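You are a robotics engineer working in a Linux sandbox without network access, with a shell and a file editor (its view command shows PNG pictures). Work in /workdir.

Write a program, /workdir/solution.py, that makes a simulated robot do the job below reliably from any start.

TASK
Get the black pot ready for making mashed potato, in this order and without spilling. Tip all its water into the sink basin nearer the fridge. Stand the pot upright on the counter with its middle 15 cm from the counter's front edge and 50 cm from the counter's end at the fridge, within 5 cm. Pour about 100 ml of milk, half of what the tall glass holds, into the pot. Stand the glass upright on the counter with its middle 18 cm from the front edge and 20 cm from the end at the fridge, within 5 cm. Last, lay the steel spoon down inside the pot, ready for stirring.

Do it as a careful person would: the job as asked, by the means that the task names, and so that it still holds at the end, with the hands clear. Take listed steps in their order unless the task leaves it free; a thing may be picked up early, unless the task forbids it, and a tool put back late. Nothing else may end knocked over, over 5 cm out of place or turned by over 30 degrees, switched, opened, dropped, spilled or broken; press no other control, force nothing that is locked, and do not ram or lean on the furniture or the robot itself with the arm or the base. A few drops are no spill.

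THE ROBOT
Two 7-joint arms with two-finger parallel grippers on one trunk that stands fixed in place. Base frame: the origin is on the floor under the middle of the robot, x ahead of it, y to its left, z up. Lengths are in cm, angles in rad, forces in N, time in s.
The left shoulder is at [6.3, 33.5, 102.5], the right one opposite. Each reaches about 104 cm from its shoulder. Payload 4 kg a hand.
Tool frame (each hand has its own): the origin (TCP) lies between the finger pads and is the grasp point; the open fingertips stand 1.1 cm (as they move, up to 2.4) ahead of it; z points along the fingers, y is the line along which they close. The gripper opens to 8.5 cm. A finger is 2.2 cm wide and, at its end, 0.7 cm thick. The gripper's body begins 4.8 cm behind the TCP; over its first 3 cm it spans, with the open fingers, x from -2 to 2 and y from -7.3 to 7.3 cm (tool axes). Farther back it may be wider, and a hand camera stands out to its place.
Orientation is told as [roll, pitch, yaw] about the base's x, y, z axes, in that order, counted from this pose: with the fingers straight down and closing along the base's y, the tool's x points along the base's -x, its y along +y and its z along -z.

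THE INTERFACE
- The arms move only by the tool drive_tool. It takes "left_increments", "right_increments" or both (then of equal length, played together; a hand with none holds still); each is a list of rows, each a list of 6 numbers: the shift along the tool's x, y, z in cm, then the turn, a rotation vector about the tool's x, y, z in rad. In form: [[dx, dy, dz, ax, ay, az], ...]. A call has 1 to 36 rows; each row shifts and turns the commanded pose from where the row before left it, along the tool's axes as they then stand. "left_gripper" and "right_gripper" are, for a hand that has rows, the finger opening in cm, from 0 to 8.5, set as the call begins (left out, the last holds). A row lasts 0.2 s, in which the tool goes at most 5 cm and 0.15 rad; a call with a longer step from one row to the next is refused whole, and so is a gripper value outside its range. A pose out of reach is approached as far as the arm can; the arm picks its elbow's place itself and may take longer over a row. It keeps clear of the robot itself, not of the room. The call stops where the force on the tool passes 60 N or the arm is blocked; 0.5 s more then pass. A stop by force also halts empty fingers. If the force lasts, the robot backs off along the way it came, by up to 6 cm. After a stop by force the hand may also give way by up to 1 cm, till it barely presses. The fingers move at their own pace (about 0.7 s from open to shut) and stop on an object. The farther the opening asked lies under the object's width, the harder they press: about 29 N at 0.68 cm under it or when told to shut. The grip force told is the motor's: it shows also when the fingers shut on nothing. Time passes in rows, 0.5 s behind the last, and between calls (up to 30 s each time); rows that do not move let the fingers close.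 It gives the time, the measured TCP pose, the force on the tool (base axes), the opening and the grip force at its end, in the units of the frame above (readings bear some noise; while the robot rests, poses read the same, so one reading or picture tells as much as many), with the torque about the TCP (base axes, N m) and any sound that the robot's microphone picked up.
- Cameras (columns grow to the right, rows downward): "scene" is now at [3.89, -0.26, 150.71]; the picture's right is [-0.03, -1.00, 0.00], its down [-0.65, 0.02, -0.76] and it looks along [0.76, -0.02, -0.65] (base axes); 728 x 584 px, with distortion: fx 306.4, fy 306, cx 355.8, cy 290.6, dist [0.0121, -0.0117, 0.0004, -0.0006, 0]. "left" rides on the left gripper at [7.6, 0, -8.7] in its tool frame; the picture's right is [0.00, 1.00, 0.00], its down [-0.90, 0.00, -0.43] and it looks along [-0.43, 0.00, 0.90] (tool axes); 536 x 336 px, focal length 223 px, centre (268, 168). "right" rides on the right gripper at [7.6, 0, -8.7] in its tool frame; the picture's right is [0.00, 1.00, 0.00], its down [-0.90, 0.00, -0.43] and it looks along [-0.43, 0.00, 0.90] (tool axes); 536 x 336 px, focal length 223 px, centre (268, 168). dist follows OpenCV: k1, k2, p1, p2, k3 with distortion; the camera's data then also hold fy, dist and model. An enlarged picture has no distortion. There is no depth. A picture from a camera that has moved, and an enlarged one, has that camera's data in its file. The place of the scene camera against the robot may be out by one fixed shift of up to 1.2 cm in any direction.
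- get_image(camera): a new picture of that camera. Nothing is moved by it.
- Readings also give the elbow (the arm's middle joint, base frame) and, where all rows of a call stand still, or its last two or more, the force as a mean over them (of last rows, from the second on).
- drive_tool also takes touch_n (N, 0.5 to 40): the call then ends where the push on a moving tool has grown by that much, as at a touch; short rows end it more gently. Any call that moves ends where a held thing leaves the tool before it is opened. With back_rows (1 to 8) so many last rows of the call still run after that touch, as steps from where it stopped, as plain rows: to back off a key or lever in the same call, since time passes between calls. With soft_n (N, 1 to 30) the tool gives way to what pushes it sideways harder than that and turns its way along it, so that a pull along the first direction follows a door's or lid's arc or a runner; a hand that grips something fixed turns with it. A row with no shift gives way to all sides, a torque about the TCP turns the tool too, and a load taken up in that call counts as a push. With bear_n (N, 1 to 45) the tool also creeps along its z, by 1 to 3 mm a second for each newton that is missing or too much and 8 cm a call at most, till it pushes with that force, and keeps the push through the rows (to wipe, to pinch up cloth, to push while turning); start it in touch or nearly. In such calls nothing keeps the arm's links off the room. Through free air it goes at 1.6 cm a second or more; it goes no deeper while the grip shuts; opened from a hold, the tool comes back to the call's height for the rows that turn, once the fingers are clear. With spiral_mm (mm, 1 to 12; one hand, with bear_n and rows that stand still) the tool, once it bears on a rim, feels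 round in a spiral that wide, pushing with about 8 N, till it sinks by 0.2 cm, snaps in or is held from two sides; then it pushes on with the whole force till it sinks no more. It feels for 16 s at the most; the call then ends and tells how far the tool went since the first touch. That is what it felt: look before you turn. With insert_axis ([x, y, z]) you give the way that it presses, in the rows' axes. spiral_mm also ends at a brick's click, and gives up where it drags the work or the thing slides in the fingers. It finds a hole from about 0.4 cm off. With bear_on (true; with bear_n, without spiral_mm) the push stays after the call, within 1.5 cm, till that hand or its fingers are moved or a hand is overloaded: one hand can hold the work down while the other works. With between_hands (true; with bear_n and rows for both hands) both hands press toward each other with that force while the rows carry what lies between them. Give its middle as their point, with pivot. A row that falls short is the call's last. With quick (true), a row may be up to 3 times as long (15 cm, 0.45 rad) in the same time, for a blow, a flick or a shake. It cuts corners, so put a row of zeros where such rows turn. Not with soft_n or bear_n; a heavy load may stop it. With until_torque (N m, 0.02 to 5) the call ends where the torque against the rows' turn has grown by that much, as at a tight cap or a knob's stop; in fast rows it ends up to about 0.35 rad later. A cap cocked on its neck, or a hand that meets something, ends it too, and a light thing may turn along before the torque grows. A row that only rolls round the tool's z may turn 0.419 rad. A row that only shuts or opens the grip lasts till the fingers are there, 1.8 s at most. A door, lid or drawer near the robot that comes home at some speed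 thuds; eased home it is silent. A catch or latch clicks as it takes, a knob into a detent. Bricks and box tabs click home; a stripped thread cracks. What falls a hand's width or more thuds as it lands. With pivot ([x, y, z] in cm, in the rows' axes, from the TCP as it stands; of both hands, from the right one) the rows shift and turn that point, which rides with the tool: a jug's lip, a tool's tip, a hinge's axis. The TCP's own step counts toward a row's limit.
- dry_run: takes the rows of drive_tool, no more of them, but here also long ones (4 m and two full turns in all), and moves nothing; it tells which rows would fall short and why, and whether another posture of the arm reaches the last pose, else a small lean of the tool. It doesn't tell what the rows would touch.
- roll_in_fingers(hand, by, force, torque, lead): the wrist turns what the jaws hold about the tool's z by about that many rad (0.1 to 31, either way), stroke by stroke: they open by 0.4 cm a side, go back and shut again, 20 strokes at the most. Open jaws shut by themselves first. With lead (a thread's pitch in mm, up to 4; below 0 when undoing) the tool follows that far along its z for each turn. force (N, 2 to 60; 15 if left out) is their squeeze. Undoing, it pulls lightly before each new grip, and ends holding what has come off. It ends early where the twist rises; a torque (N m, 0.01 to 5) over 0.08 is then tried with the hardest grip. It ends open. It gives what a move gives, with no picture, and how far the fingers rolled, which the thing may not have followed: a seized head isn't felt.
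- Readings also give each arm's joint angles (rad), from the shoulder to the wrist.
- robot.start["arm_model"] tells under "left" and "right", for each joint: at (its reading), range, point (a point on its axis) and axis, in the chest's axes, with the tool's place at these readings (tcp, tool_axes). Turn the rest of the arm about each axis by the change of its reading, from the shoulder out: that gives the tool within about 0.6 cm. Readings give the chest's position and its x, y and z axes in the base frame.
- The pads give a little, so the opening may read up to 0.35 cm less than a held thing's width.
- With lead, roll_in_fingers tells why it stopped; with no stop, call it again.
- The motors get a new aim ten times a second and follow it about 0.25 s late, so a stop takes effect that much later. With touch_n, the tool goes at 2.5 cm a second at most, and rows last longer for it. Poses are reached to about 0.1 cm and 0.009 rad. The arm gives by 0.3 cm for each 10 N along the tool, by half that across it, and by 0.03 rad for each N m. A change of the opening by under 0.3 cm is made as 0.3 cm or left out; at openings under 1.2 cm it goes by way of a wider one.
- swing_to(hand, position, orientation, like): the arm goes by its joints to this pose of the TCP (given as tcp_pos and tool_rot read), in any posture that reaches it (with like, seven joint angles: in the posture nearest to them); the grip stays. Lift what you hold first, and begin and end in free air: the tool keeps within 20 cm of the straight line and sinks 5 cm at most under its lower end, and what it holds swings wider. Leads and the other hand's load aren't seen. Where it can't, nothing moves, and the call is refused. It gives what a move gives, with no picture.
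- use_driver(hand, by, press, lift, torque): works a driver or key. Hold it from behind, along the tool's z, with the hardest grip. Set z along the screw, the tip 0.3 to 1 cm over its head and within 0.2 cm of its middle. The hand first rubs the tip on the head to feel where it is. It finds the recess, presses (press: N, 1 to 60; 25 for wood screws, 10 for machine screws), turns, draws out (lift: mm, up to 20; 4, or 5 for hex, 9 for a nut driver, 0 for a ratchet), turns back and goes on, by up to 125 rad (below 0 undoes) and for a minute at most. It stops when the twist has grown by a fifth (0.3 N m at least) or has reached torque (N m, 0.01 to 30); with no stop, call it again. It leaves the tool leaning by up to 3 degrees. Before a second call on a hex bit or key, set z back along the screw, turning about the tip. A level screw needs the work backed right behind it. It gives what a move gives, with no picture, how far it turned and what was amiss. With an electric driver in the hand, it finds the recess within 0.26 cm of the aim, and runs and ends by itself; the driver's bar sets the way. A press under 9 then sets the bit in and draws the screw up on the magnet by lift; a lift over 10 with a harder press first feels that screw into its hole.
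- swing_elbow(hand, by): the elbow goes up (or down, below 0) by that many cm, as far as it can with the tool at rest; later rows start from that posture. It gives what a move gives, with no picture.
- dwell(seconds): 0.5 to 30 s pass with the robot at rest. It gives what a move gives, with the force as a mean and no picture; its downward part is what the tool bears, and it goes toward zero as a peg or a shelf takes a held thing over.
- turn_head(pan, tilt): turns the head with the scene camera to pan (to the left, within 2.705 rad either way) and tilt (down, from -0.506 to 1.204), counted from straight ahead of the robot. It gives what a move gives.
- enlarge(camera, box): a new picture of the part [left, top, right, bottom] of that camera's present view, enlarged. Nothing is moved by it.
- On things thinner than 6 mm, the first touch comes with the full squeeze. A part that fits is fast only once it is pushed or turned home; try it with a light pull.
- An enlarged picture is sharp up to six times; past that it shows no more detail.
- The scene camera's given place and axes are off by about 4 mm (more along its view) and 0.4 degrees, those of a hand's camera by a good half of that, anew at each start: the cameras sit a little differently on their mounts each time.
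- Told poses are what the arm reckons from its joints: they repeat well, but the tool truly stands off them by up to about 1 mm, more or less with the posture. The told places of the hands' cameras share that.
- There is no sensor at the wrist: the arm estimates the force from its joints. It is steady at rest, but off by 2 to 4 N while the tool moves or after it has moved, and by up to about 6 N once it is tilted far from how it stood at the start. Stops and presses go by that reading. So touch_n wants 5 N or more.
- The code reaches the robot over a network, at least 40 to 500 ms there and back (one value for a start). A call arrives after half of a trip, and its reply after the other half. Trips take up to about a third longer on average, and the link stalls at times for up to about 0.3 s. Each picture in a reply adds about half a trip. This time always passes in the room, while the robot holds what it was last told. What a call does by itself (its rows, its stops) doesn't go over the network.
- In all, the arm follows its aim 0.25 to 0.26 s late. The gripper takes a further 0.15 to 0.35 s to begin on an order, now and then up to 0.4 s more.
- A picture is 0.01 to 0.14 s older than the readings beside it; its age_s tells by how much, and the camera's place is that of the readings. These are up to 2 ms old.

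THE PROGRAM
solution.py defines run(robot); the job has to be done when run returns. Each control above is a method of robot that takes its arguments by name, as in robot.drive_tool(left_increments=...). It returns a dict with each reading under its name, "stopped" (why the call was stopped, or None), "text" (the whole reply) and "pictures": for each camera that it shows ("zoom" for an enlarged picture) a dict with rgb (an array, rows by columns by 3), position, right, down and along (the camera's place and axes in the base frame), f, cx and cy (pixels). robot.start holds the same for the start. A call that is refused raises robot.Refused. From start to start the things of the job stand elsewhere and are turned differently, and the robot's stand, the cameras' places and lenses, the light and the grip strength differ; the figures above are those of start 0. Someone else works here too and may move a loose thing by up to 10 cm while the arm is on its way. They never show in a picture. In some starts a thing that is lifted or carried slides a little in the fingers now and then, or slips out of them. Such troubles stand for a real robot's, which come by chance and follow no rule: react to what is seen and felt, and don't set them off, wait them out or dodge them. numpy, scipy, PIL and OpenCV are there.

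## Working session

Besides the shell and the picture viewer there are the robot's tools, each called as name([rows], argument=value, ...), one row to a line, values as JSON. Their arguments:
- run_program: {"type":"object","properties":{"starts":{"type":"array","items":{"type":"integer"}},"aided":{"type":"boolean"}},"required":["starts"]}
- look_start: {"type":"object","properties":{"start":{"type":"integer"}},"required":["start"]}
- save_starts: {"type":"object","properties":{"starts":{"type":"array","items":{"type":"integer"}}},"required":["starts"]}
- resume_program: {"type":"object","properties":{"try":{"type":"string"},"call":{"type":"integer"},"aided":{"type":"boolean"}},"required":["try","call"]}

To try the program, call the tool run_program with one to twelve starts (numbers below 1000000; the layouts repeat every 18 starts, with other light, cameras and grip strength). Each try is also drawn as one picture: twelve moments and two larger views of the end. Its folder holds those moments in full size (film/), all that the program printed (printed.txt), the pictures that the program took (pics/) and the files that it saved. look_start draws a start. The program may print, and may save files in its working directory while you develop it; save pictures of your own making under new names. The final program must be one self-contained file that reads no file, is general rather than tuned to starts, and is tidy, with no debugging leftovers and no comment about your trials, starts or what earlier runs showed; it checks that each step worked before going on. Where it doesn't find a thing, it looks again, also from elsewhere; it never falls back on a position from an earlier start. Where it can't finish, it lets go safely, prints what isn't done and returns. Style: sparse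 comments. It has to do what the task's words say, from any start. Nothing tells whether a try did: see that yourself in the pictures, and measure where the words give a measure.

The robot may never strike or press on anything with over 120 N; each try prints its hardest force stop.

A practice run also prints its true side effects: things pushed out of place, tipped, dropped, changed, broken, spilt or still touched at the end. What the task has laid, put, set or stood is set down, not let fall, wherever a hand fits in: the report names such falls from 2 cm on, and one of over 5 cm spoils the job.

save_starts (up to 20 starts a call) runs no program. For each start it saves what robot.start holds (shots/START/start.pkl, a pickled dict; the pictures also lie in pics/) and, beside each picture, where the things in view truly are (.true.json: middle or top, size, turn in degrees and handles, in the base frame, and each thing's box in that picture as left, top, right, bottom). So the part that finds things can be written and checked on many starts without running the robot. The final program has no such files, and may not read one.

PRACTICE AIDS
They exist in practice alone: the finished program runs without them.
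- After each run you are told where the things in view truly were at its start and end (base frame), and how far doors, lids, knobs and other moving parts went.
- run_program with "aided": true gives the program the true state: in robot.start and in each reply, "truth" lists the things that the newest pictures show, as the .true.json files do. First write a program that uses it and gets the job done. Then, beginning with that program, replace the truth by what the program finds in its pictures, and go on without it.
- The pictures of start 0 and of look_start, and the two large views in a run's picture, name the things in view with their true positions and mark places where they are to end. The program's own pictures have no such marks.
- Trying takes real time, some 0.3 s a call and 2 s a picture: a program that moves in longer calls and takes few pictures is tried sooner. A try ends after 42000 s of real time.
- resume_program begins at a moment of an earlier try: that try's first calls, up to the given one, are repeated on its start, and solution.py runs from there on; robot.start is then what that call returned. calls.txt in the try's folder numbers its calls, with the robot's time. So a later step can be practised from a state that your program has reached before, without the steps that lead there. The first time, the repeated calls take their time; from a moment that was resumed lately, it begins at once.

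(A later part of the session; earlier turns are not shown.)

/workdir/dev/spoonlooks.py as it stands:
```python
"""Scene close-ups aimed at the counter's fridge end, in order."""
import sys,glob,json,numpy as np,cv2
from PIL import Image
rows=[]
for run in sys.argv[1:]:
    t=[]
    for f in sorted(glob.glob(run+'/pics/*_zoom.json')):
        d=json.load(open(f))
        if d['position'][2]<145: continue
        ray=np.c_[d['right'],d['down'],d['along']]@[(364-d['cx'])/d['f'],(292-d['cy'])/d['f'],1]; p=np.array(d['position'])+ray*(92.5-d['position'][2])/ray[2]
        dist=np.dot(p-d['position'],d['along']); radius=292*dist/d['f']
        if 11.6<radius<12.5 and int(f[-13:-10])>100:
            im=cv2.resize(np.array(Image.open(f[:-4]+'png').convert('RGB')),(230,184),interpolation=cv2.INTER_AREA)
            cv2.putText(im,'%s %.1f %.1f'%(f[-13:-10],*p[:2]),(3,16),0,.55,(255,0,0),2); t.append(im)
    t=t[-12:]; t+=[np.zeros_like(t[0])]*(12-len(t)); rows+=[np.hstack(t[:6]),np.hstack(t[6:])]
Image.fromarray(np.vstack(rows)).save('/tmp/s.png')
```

View /tmp/s.png

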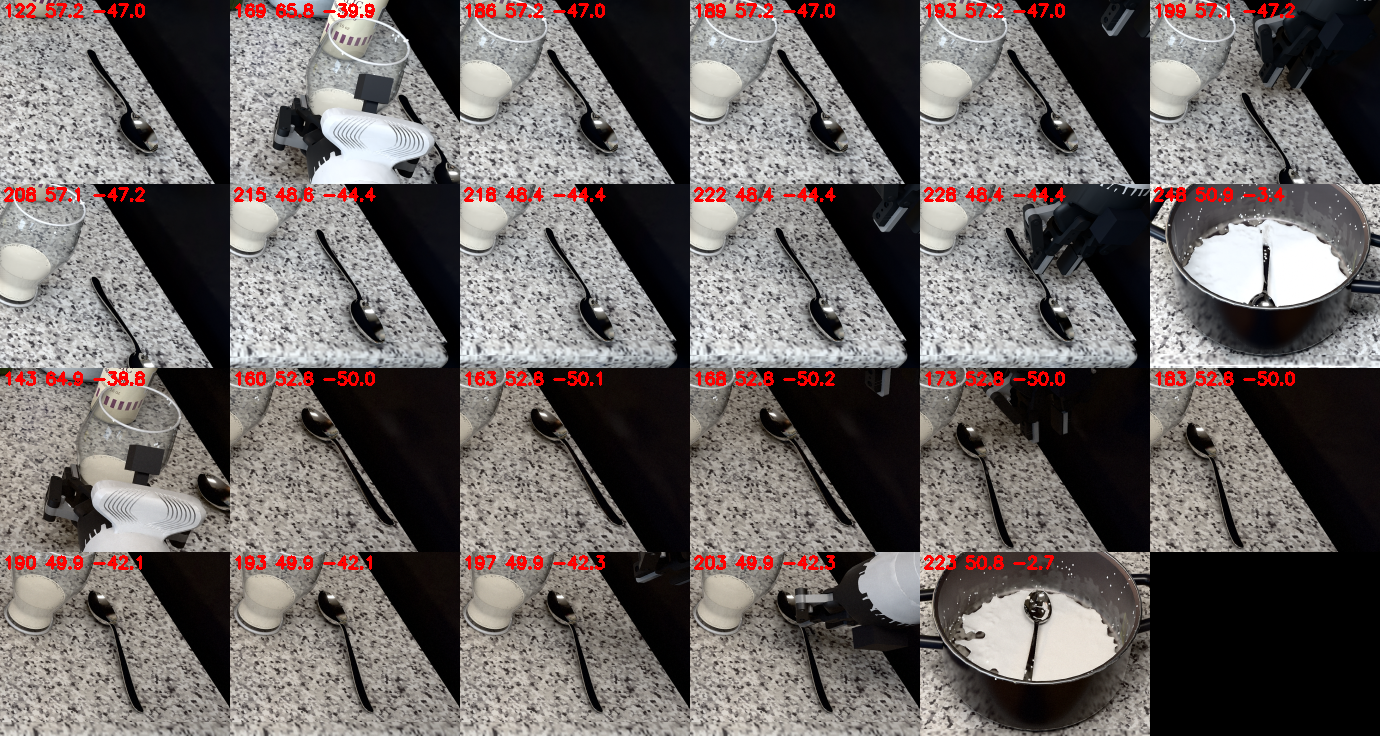

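run_program(starts=[2022,2026,2027,2031])

```text
start 2022: the program ran to its end; ended at 285 s after 204 calls; force stops 0; side effects: none; picture: runs/018_start2022/film.png
truly, at the start (base frame, cm): black pot middle [55.6, 4.5, 96.8], turned -163.0 degrees; far sink bowl middle [74.3, 41.8, 83.0], turned 180.0 degrees; sink counter middle [75.1, 54.9, 94.6], turned 180.0 degrees; tall glass middle [67.7, -37.1, 99.0], turned 73.0 degrees; counter beside the fridge top [62.0, -31.0, 91.5], turned 180.0 degrees; spoon middle [47.4, -39.2, 92.4], turned 71.0 degrees; dishwasher program dial middle [44.5, -15.0, 79.5], turned to 0.0 degrees (shut 0.0, open 240.0)
truly, at the end (base frame, cm): black pot middle [55.5, -3.4, 96.8], turned -180.0 degrees; far sink bowl middle [74.3, 41.8, 83.0], turned 180.0 degrees; sink counter middle [75.1, 54.9, 94.6], turned 180.0 degrees; tall glass middle [60.1, -33.0, 99.0], turned 109.0 degrees; counter beside the fridge top [62.0, -31.0, 91.5], turned 180.0 degrees; spoon middle [55.2, -4.2, 92.8], turned 75.0 degrees; pink dishcloth middle [46.7, 54.7, 92.8], its own corners [[50.3, 59.4, 92.2], [49.8, 59.7, 92.6], [48.4, 61.2, 92.6], [50.3, 59.6, 93.7]], 28% lying open
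truly, parts that move: dishwasher program dial turns from 0 (shut) to 240 (open) degrees: 0 at the start, 0 to 0 on the way, 0 at the end; dishwasher power button slides from 0 (shut) to 2 (open) mm: -0 at the start, -0 to -0 on the way, -0 at the end; dishwasher start button slides from 0 (shut) to 2 (open) mm: -0 at the start, -0 to -0 on the way, -0 at the end; tap spout turns from -60 (shut) to 60 (open) degrees: 14 at the start, 14 to 14 on the way, 14 at the end; tap lever turns from 0 (shut) to 70 (open) degrees: 0 at the start, 0 to 0 on the way, 0 at the end; soap pump slides from 0 (shut) to 13 (open) mm: -0 at the start, -0 to -0 on the way, -0 at the end
Done.

start 2026: the program ran to its end; ended at 250 s after 194 calls; force stops 0; side effects: none; picture: runs/018_start2026/film.png
truly, at the start (base frame, cm): black pot middle [55.6, 4.5, 96.8], turned -163.0 degrees; far sink bowl middle [74.3, 41.8, 83.0], turned 180.0 degrees; sink counter middle [75.1, 54.9, 94.6], turned 180.0 degrees; tall glass middle [51.0, -30.1, 99.0], turned 45.0 degrees; counter beside the fridge top [62.0, -31.0, 91.5], turned 180.0 degrees; spoon middle [57.9, -47.8, 92.4], turned 13.0 degrees
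truly, at the end (base frame, cm): black pot middle [55.6, -3.1, 96.8], turned -175.0 degrees; far sink bowl middle [74.3, 41.8, 83.0], turned 180.0 degrees; sink counter middle [75.1, 54.9, 94.6], turned 180.0 degrees; tall glass middle [60.1, -32.8, 99.0], turned 61.0 degrees; counter beside the fridge top [62.0, -31.0, 91.5], turned 180.0 degrees; spoon middle [54.5, -2.3, 92.8], turned -21.0 degrees; pink dishcloth middle [46.7, 54.7, 92.8], its own corners [[50.3, 59.4, 92.2], [49.8, 59.7, 92.6], [48.4, 61.2, 92.6], [50.3, 59.6, 93.7]], 28% lying open
truly, parts that move: dishwasher power button slides from 0 (shut) to 2 (open) mm: -0 at the start, -0 to -0 on the way, -0 at the end; dishwasher program dial turns from 0 (shut) to 240 (open) degrees: 0 at the start, 0 to 0 on the way, 0 at the end; dishwasher start button slides from 0 (shut) to 2 (open) mm: -0 at the start, -0 to -0 on the way, -0 at the end; tap spout turns from -60 (shut) to 60 (open) degrees: 14 at the start, 14 to 14 on the way, 14 at the end; tap lever turns from 0 (shut) to 70 (open) degrees: 0 at the start, 0 to 0 on the way, 0 at the end; soap pump slides from 0 (shut) to 13 (open) mm: -0 at the start, -0 to -0 on the way, -0 at the end
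Trouble while trying to lay the spoon in the pot: the spoon is not where it was seen before
Done.

start 2027: the program ran to its end; ended at 276 s after 173 calls; force stops 0; side effects: none; picture: runs/018_start2027/film.png
truly, at the start (base frame, cm): black pot middle [50.6, 4.5, 96.8], turned -163.0 degrees; far sink bowl middle [69.3, 41.8, 83.0], turned 180.0 degrees; sink counter middle [70.1, 54.9, 94.6], turned 180.0 degrees; tall glass middle [41.9, -23.3, 99.0], turned -111.0 degrees; counter beside the fridge top [57.0, -31.0, 91.5], turned 180.0 degrees; spoon middle [57.2, -47.2, 92.4], turned -36.0 degrees; dishwasher program dial middle [39.5, -15.0, 79.5], turned to 0.0 degrees (shut 0.0, open 240.0)
truly, at the end (base frame, cm): black pot middle [50.4, -2.0, 96.8], turned -174.0 degrees; far sink bowl middle [69.3, 41.8, 83.0], turned 180.0 degrees; sink counter middle [70.1, 54.9, 94.6], turned 180.0 degrees; tall glass middle [54.8, -33.4, 99.0], turned -93.0 degrees; counter beside the fridge top [57.0, -31.0, 91.5], turned 180.0 degrees; spoon middle [50.0, -2.4, 92.8], turned -39.0 degrees; pink dishcloth middle [41.7, 54.7, 92.8], its own corners [[45.3, 59.4, 92.2], [44.8, 59.7, 92.6], [43.4, 61.2, 92.6], [45.3, 59.6, 93.7]], 28% lying open
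truly, parts that move: dishwasher program dial turns from 0 (shut) to 240 (open) degrees: 0 at the start, 0 to 0 on the way, 0 at the end; dishwasher power button slides from 0 (shut) to 2 (open) mm: -0 at the start, -0 to -0 on the way, -0 at the end; dishwasher start button slides from 0 (shut) to 2 (open) mm: -0 at the start, -0 to -0 on the way, -0 at the end; tap spout turns from -60 (shut) to 60 (open) degrees: 14 at the start, 14 to 14 on the way, 14 at the end; tap lever turns from 0 (shut) to 70 (open) degrees: 0 at the start, 0 to 0 on the way, 0 at the end
Done.

start 2031: the program ran to its end; ended at 259 s after 168 calls; force stops 0; side effects: none; picture: runs/018_start2031/film.png
truly, at the start (base frame, cm): black pot middle [45.6, 9.5, 96.8], turned -163.0 degrees; far sink bowl middle [64.3, 46.8, 83.0], turned 180.0 degrees; sink counter middle [65.1, 59.9, 94.6], turned 180.0 degrees; tall glass middle [47.1, -19.1, 99.0], turned -33.0 degrees; spoon middle [50.4, -40.0, 92.4], turned -7.0 degrees; dishwasher program dial middle [34.5, -10.0, 79.5], turned to 0.0 degrees (shut 0.0, open 240.0); dishwasher power button middle [35.4, -4.0, 78.9], slid to -0.0 (shut 0.0, open 0.2)
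truly, at the end (base frame, cm): black pot middle [45.6, 3.1, 96.8], turned -156.0 degrees; far sink bowl middle [64.3, 46.8, 83.0], turned 180.0 degrees; sink counter middle [65.1, 59.9, 94.6], turned 180.0 degrees; tall glass middle [50.4, -28.0, 99.0], turned -46.0 degrees; counter beside the fridge top [52.0, -26.0, 91.5], turned 180.0 degrees; spoon middle [45.1, 2.7, 92.8], turned -7.0 degrees; pink dishcloth middle [36.7, 59.7, 92.8], its own corners [[40.3, 64.4, 92.2], [39.8, 64.7, 92.6], [38.4, 66.2, 92.6], [40.4, 64.6, 93.7]], 28% lying open
truly, parts that move: dishwasher program dial turns from 0 (shut) to 240 (open) degrees: 0 at the start, 0 to 0 on the way, 0 at the end; dishwasher power button slides from 0 (shut) to 2 (open) mm: -0 at the start, -0 to -0 on the way, -0 at the end; dishwasher start button slides from 0 (shut) to 2 (open) mm: -0 at the start, -0 to -0 on the way, -0 at the end; tap spout turns from -60 (shut) to 60 (open) degrees: 14 at the start, 14 to 14 on the way, 14 at the end; tap lever turns from 0 (shut) to 70 (open) degrees: 0 at the start, 0 to 0 on the way, 0 at the end
Done.
```

```bash
cd /workdir; python dev/milk.py runs/018_*; python dev/spoonlooks.py runs/018_start2026; cmp solution.py dev/final_017.py && echo same
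```

```text
runs/018_start2022 agree 0.78 0.81  before 201 after 105 poured 96 ml (48%)
runs/018_start2026 agree 0.82 0.78  before 202 after 104 poured 98 ml (49%)
runs/018_start2027 agree 0.85 0.76  before 201 after 107 poured 94 ml (47%)
runs/018_start2031 agree 0.84 0.75  before 203 after 104 poured 99 ml (49%)
same
```

View /tmp/m.png

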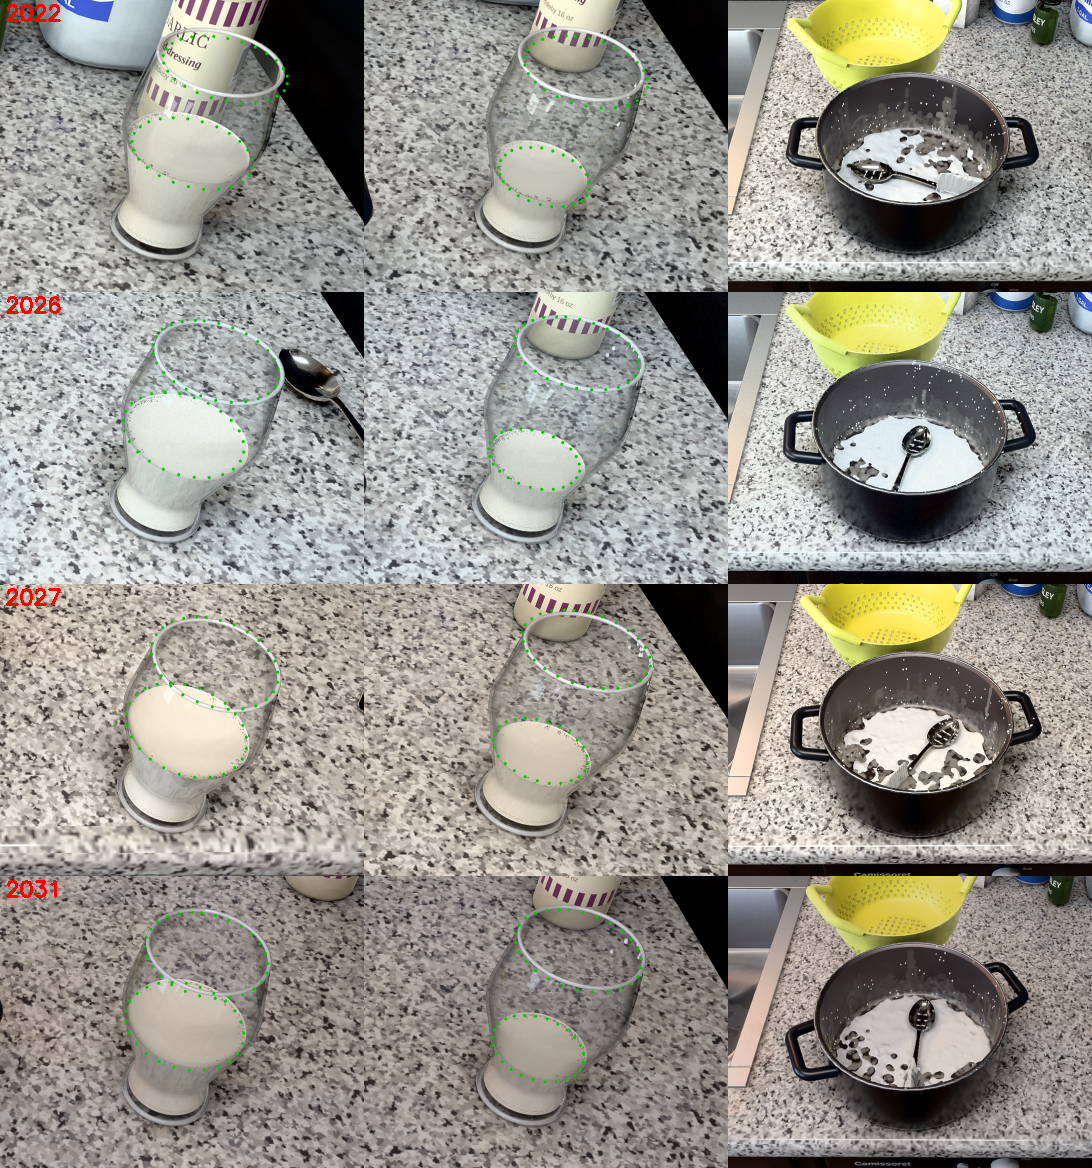

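View /tmp/s.png

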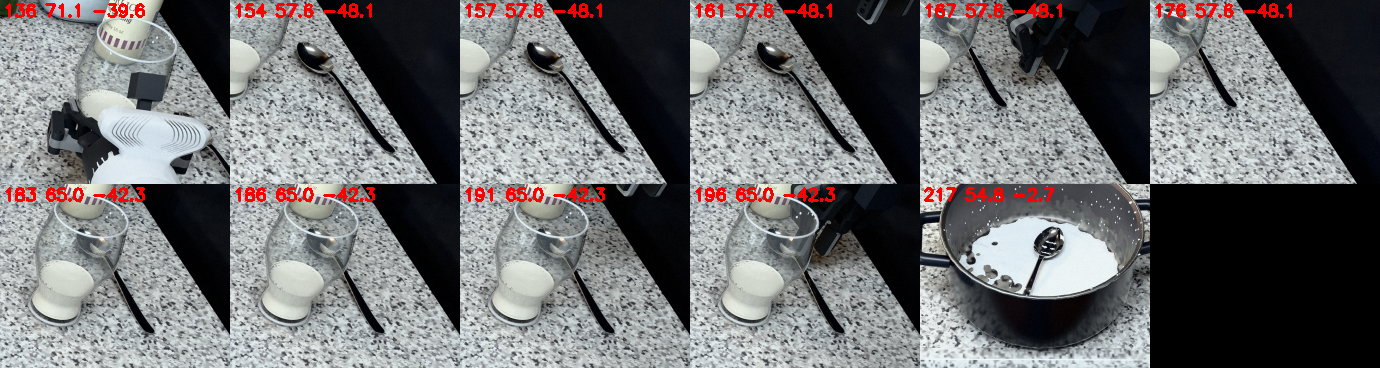

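run_program(starts=[2019,2024,2028,2033])

```text
start 2019: the program ran to its end; ended at 312 s after 170 calls; force stops 0; side effects: none; picture: runs/019_start2019/film.png
truly, at the start (base frame, cm): black pot middle [45.6, 9.5, 96.8], turned -163.0 degrees; far sink bowl middle [64.3, 46.8, 83.0], turned 180.0 degrees; sink counter middle [65.1, 59.9, 94.6], turned 180.0 degrees; tall glass middle [54.5, -19.7, 99.0], turned -140.0 degrees; counter beside the fridge top [52.0, -26.0, 91.5], turned 180.0 degrees; spoon middle [53.8, -42.3, 92.4], turned -162.0 degrees; dishwasher program dial middle [34.5, -10.0, 79.5], turned to 0.0 degrees (shut 0.0, open 240.0)
truly, at the end (base frame, cm): black pot middle [45.5, 1.5, 96.8], turned 168.0 degrees; far sink bowl middle [64.3, 46.8, 83.0], turned 180.0 degrees; sink counter middle [65.1, 59.9, 94.6], turned 180.0 degrees; tall glass middle [50.2, -28.2, 99.0], turned 176.0 degrees; counter beside the fridge top [52.0, -26.0, 91.5], turned 180.0 degrees; spoon middle [45.2, 1.5, 92.8], turned -149.0 degrees; pink dishcloth middle [36.7, 59.7, 92.8], its own corners [[40.3, 64.4, 92.2], [39.8, 64.7, 92.6], [38.4, 66.2, 92.6], [40.4, 64.6, 93.7]], 28% lying open
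truly, parts that move: dishwasher program dial turns from 0 (shut) to 240 (open) degrees: 0 at the start, 0 to 0 on the way, 0 at the end; dishwasher power button slides from 0 (shut) to 2 (open) mm: -0 at the start, -0 to -0 on the way, -0 at the end; dishwasher start button slides from 0 (shut) to 2 (open) mm: -0 at the start, -0 to -0 on the way, -0 at the end; tap spout turns from -60 (shut) to 60 (open) degrees: 14 at the start, 14 to 14 on the way, 14 at the end; tap lever turns from 0 (shut) to 70 (open) degrees: 0 at the start, 0 to 0 on the way, 0 at the end
Done.

start 2024: the program ran to its end; ended at 245 s after 167 calls; force stops 0; side effects: none; picture: runs/019_start2024/film.png
truly, at the start (base frame, cm): black pot middle [45.6, 4.5, 96.8], turned -163.0 degrees; far sink bowl middle [64.3, 41.8, 83.0], turned 180.0 degrees; sink counter middle [65.1, 54.9, 94.6], turned 180.0 degrees; tall glass middle [41.8, -23.3, 99.0], turned -158.0 degrees; counter beside the fridge top [52.0, -31.0, 91.5], turned 180.0 degrees; spoon middle [43.6, -43.3, 92.4], turned 4.0 degrees; colander middle [70.3, 1.5, 98.5], turned -148.0 degrees
truly, at the end (base frame, cm): black pot middle [45.4, -0.5, 96.8], turned -168.0 degrees; far sink bowl middle [64.3, 41.8, 83.0], turned 180.0 degrees; sink counter middle [65.1, 54.9, 94.6], turned 180.0 degrees; tall glass middle [50.4, -33.1, 99.0], turned -153.0 degrees; counter beside the fridge top [52.0, -31.0, 91.5], turned 180.0 degrees; spoon middle [44.8, -0.5, 92.8], turned -33.0 degrees; pink dishcloth middle [36.7, 54.7, 92.8], its own corners [[40.3, 59.4, 92.2], [39.8, 59.7, 92.6], [38.4, 61.2, 92.6], [40.3, 59.6, 93.7]], 28% lying open
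truly, parts that move: dishwasher power button slides from 0 (shut) to 2 (open) mm: -0 at the start, -0 to -0 on the way, -0 at the end; dishwasher program dial turns from 0 (shut) to 240 (open) degrees: 0 at the start, 0 to 0 on the way, 0 at the end; dishwasher start button slides from 0 (shut) to 2 (open) mm: -0 at the start, -0 to -0 on the way, -0 at the end; tap spout turns from -60 (shut) to 60 (open) degrees: 14 at the start, 14 to 14 on the way, 14 at the end; tap lever turns from 0 (shut) to 70 (open) degrees: 0 at the start, 0 to 0 on the way, 0 at the end; soap pump slides from 0 (shut) to 13 (open) mm: -0 at the start, -0 to -0 on the way, -0 at the end
Done.

start 2028: the program ran to its end; ended at 242 s after 168 calls; force stops 0; side effects: none; picture: runs/019_start2028/film.png
truly, at the start (base frame, cm): black pot middle [50.6, 4.5, 96.8], turned -163.0 degrees; far sink bowl middle [69.3, 41.8, 83.0], turned 180.0 degrees; sink counter middle [70.1, 54.9, 94.6], turned 180.0 degrees; tall glass middle [62.3, -27.0, 99.0], turned 91.0 degrees; counter beside the fridge top [57.0, -31.0, 91.5], turned 180.0 degrees; spoon middle [45.6, -42.7, 92.4], turned 93.0 degrees; dishwasher program dial middle [39.5, -15.0, 79.5], turned to 0.0 degrees (shut 0.0, open 240.0)
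truly, at the end (base frame, cm): black pot middle [50.2, -2.0, 96.8], turned 162.0 degrees; far sink bowl middle [69.3, 41.8, 83.0], turned 180.0 degrees; sink counter middle [70.1, 54.9, 94.6], turned 180.0 degrees; tall glass middle [55.2, -33.2, 99.0], turned 66.0 degrees; counter beside the fridge top [57.0, -31.0, 91.5], turned 180.0 degrees; spoon middle [49.8, -2.2, 92.8], turned 91.0 degrees; pink dishcloth middle [41.7, 54.7, 92.8], its own corners [[45.3, 59.4, 92.2], [44.8, 59.7, 92.6], [43.4, 61.2, 92.6], [45.3, 59.6, 93.7]], 28% lying open
truly, parts that move: dishwasher program dial turns from 0 (shut) to 240 (open) degrees: 0 at the start, 0 to 0 on the way, 0 at the end; dishwasher power button slides from 0 (shut) to 2 (open) mm: -0 at the start, -0 to -0 on the way, -0 at the end; dishwasher start button slides from 0 (shut) to 2 (open) mm: -0 at the start, -0 to -0 on the way, -0 at the end; tap spout turns from -60 (shut) to 60 (open) degrees: 14 at the start, 14 to 14 on the way, 14 at the end; tap lever turns from 0 (shut) to 70 (open) degrees: 0 at the start, 0 to 0 on the way, 0 at the end; soap pump slides from 0 (shut) to 13 (open) mm: -0 at the start, -0 to -0 on the way, -0 at the end
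Done.

start 2033: the program ran to its end; ended at 352 s after 208 calls; force stops 0; side effects: none; picture: runs/019_start2033/film.png
truly, at the start (base frame, cm): black pot middle [50.6, 4.5, 96.8], turned -163.0 degrees; far sink bowl middle [69.3, 41.8, 83.0], turned 180.0 degrees; sink counter middle [70.1, 54.9, 94.6], turned 180.0 degrees; tall glass middle [41.7, -30.6, 99.0], turned -56.0 degrees; counter beside the fridge top [57.0, -31.0, 91.5], turned 180.0 degrees; spoon middle [46.1, -49.2, 92.4], turned 158.0 degrees
truly, at the end (base frame, cm): black pot middle [50.3, -3.0, 96.8], turned -180.0 degrees; far sink bowl middle [69.3, 41.8, 83.0], turned 180.0 degrees; sink counter middle [70.1, 54.9, 94.6], turned 180.0 degrees; tall glass middle [55.2, -33.0, 99.0], turned -27.0 degrees; counter beside the fridge top [57.0, -31.0, 91.5], turned 180.0 degrees; spoon middle [50.9, -3.4, 92.8], turned 165.0 degrees; pink dishcloth middle [41.7, 54.7, 92.8], its own corners [[45.3, 59.4, 92.2], [44.8, 59.7, 92.6], [43.4, 61.2, 92.6], [45.3, 59.6, 93.7]], 28% lying open
truly, parts that move: dishwasher power button slides from 0 (shut) to 2 (open) mm: -0 at the start, -0 to -0 on the way, -0 at the end; dishwasher program dial turns from 0 (shut) to 240 (open) degrees: 0 at the start, 0 to 0 on the way, 0 at the end; dishwasher start button slides from 0 (shut) to 2 (open) mm: -0 at the start, -0 to -0 on the way, -0 at the end; tap spout turns from -60 (shut) to 60 (open) degrees: 14 at the start, 14 to 14 on the way, 14 at the end; tap lever turns from 0 (shut) to 70 (open) degrees: 0 at the start, 0 to 0 on the way, 0 at the end; soap pump slides from 0 (shut) to 13 (open) mm: -0 at the start, -0 to -0 on the way, -0 at the end
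Trouble while trying to lay the spoon in the pot: stopped in row 5 (right hand): the held thing left the tool; the commanded pose is now the measured one
Done.
```

```bash
cd /workdir; python dev/milk.py runs/019_*; python dev/spoonlooks.py runs/019_start2033; cmp solution.py dev/final_017.py && cmp solution.py runs/019_start2033/solution.py && cmp solution.py runs/017_start2021/solution.py && echo same
```

```text
runs/019_start2019 agree 0.84 0.82  before 203 after 108 poured 95 ml (47%)
runs/019_start2024 agree 0.85 0.82  before 204 after 106 poured 97 ml (48%)
runs/019_start2028 agree 0.81 0.78  before 202 after 104 poured 97 ml (48%)
runs/019_start2033 agree 0.85 0.75  before 204 after 108 poured 96 ml (47%)
same
```

View /tmp/m.png

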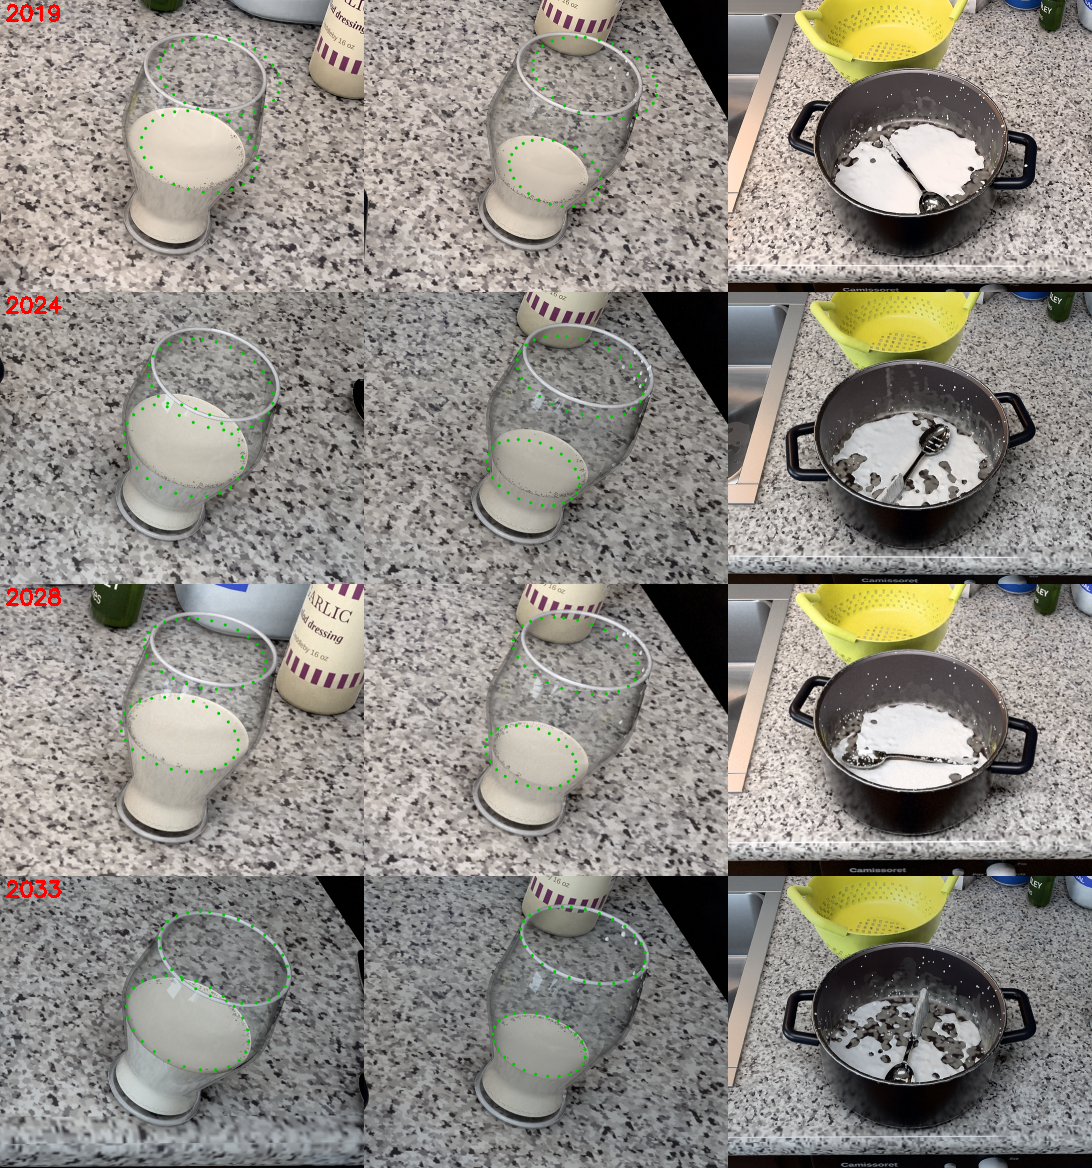

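View /workdir/runs/019_start2033/film.png

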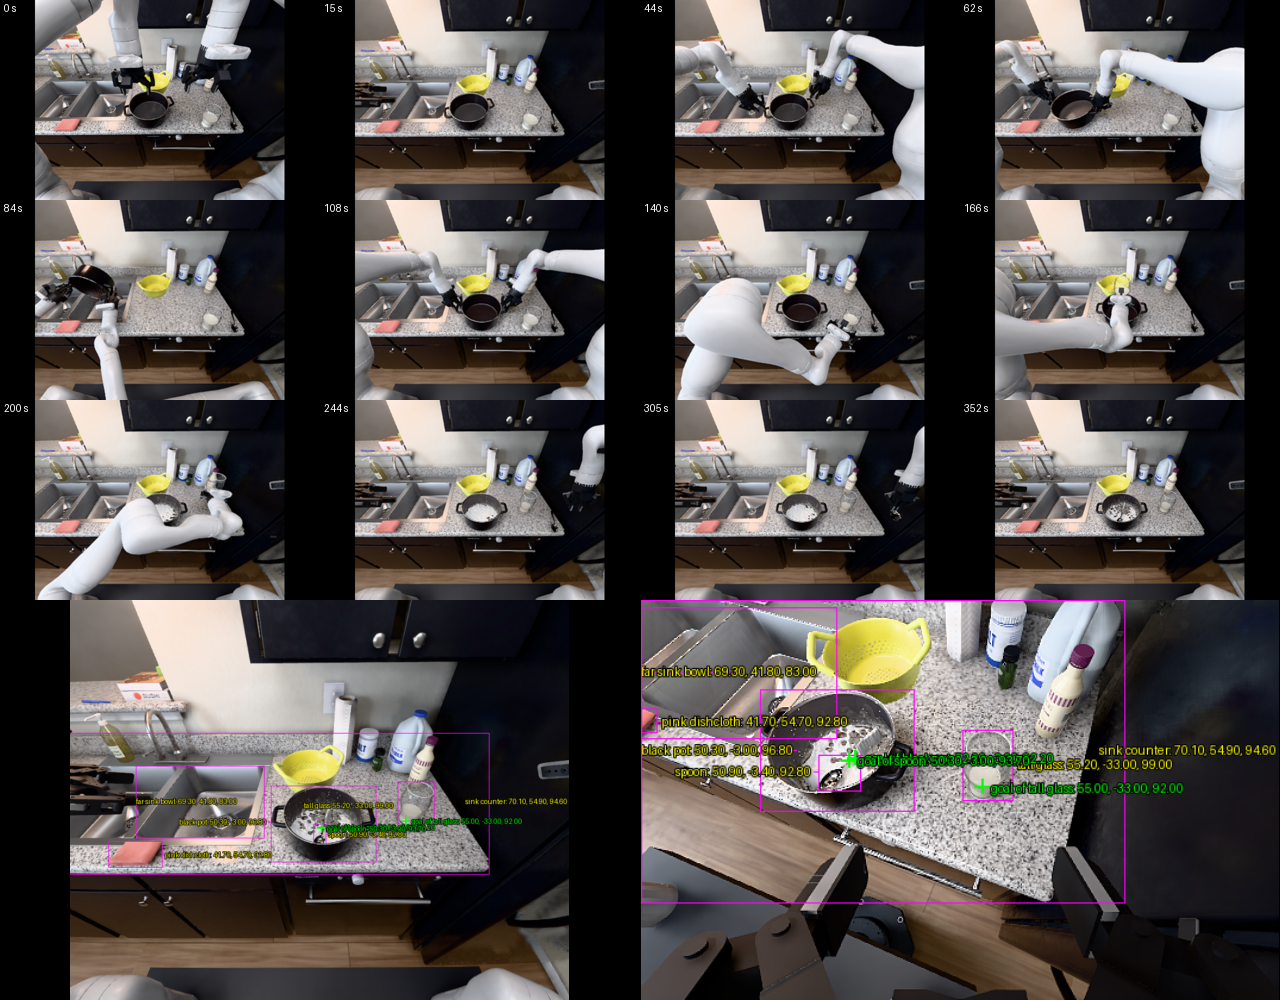

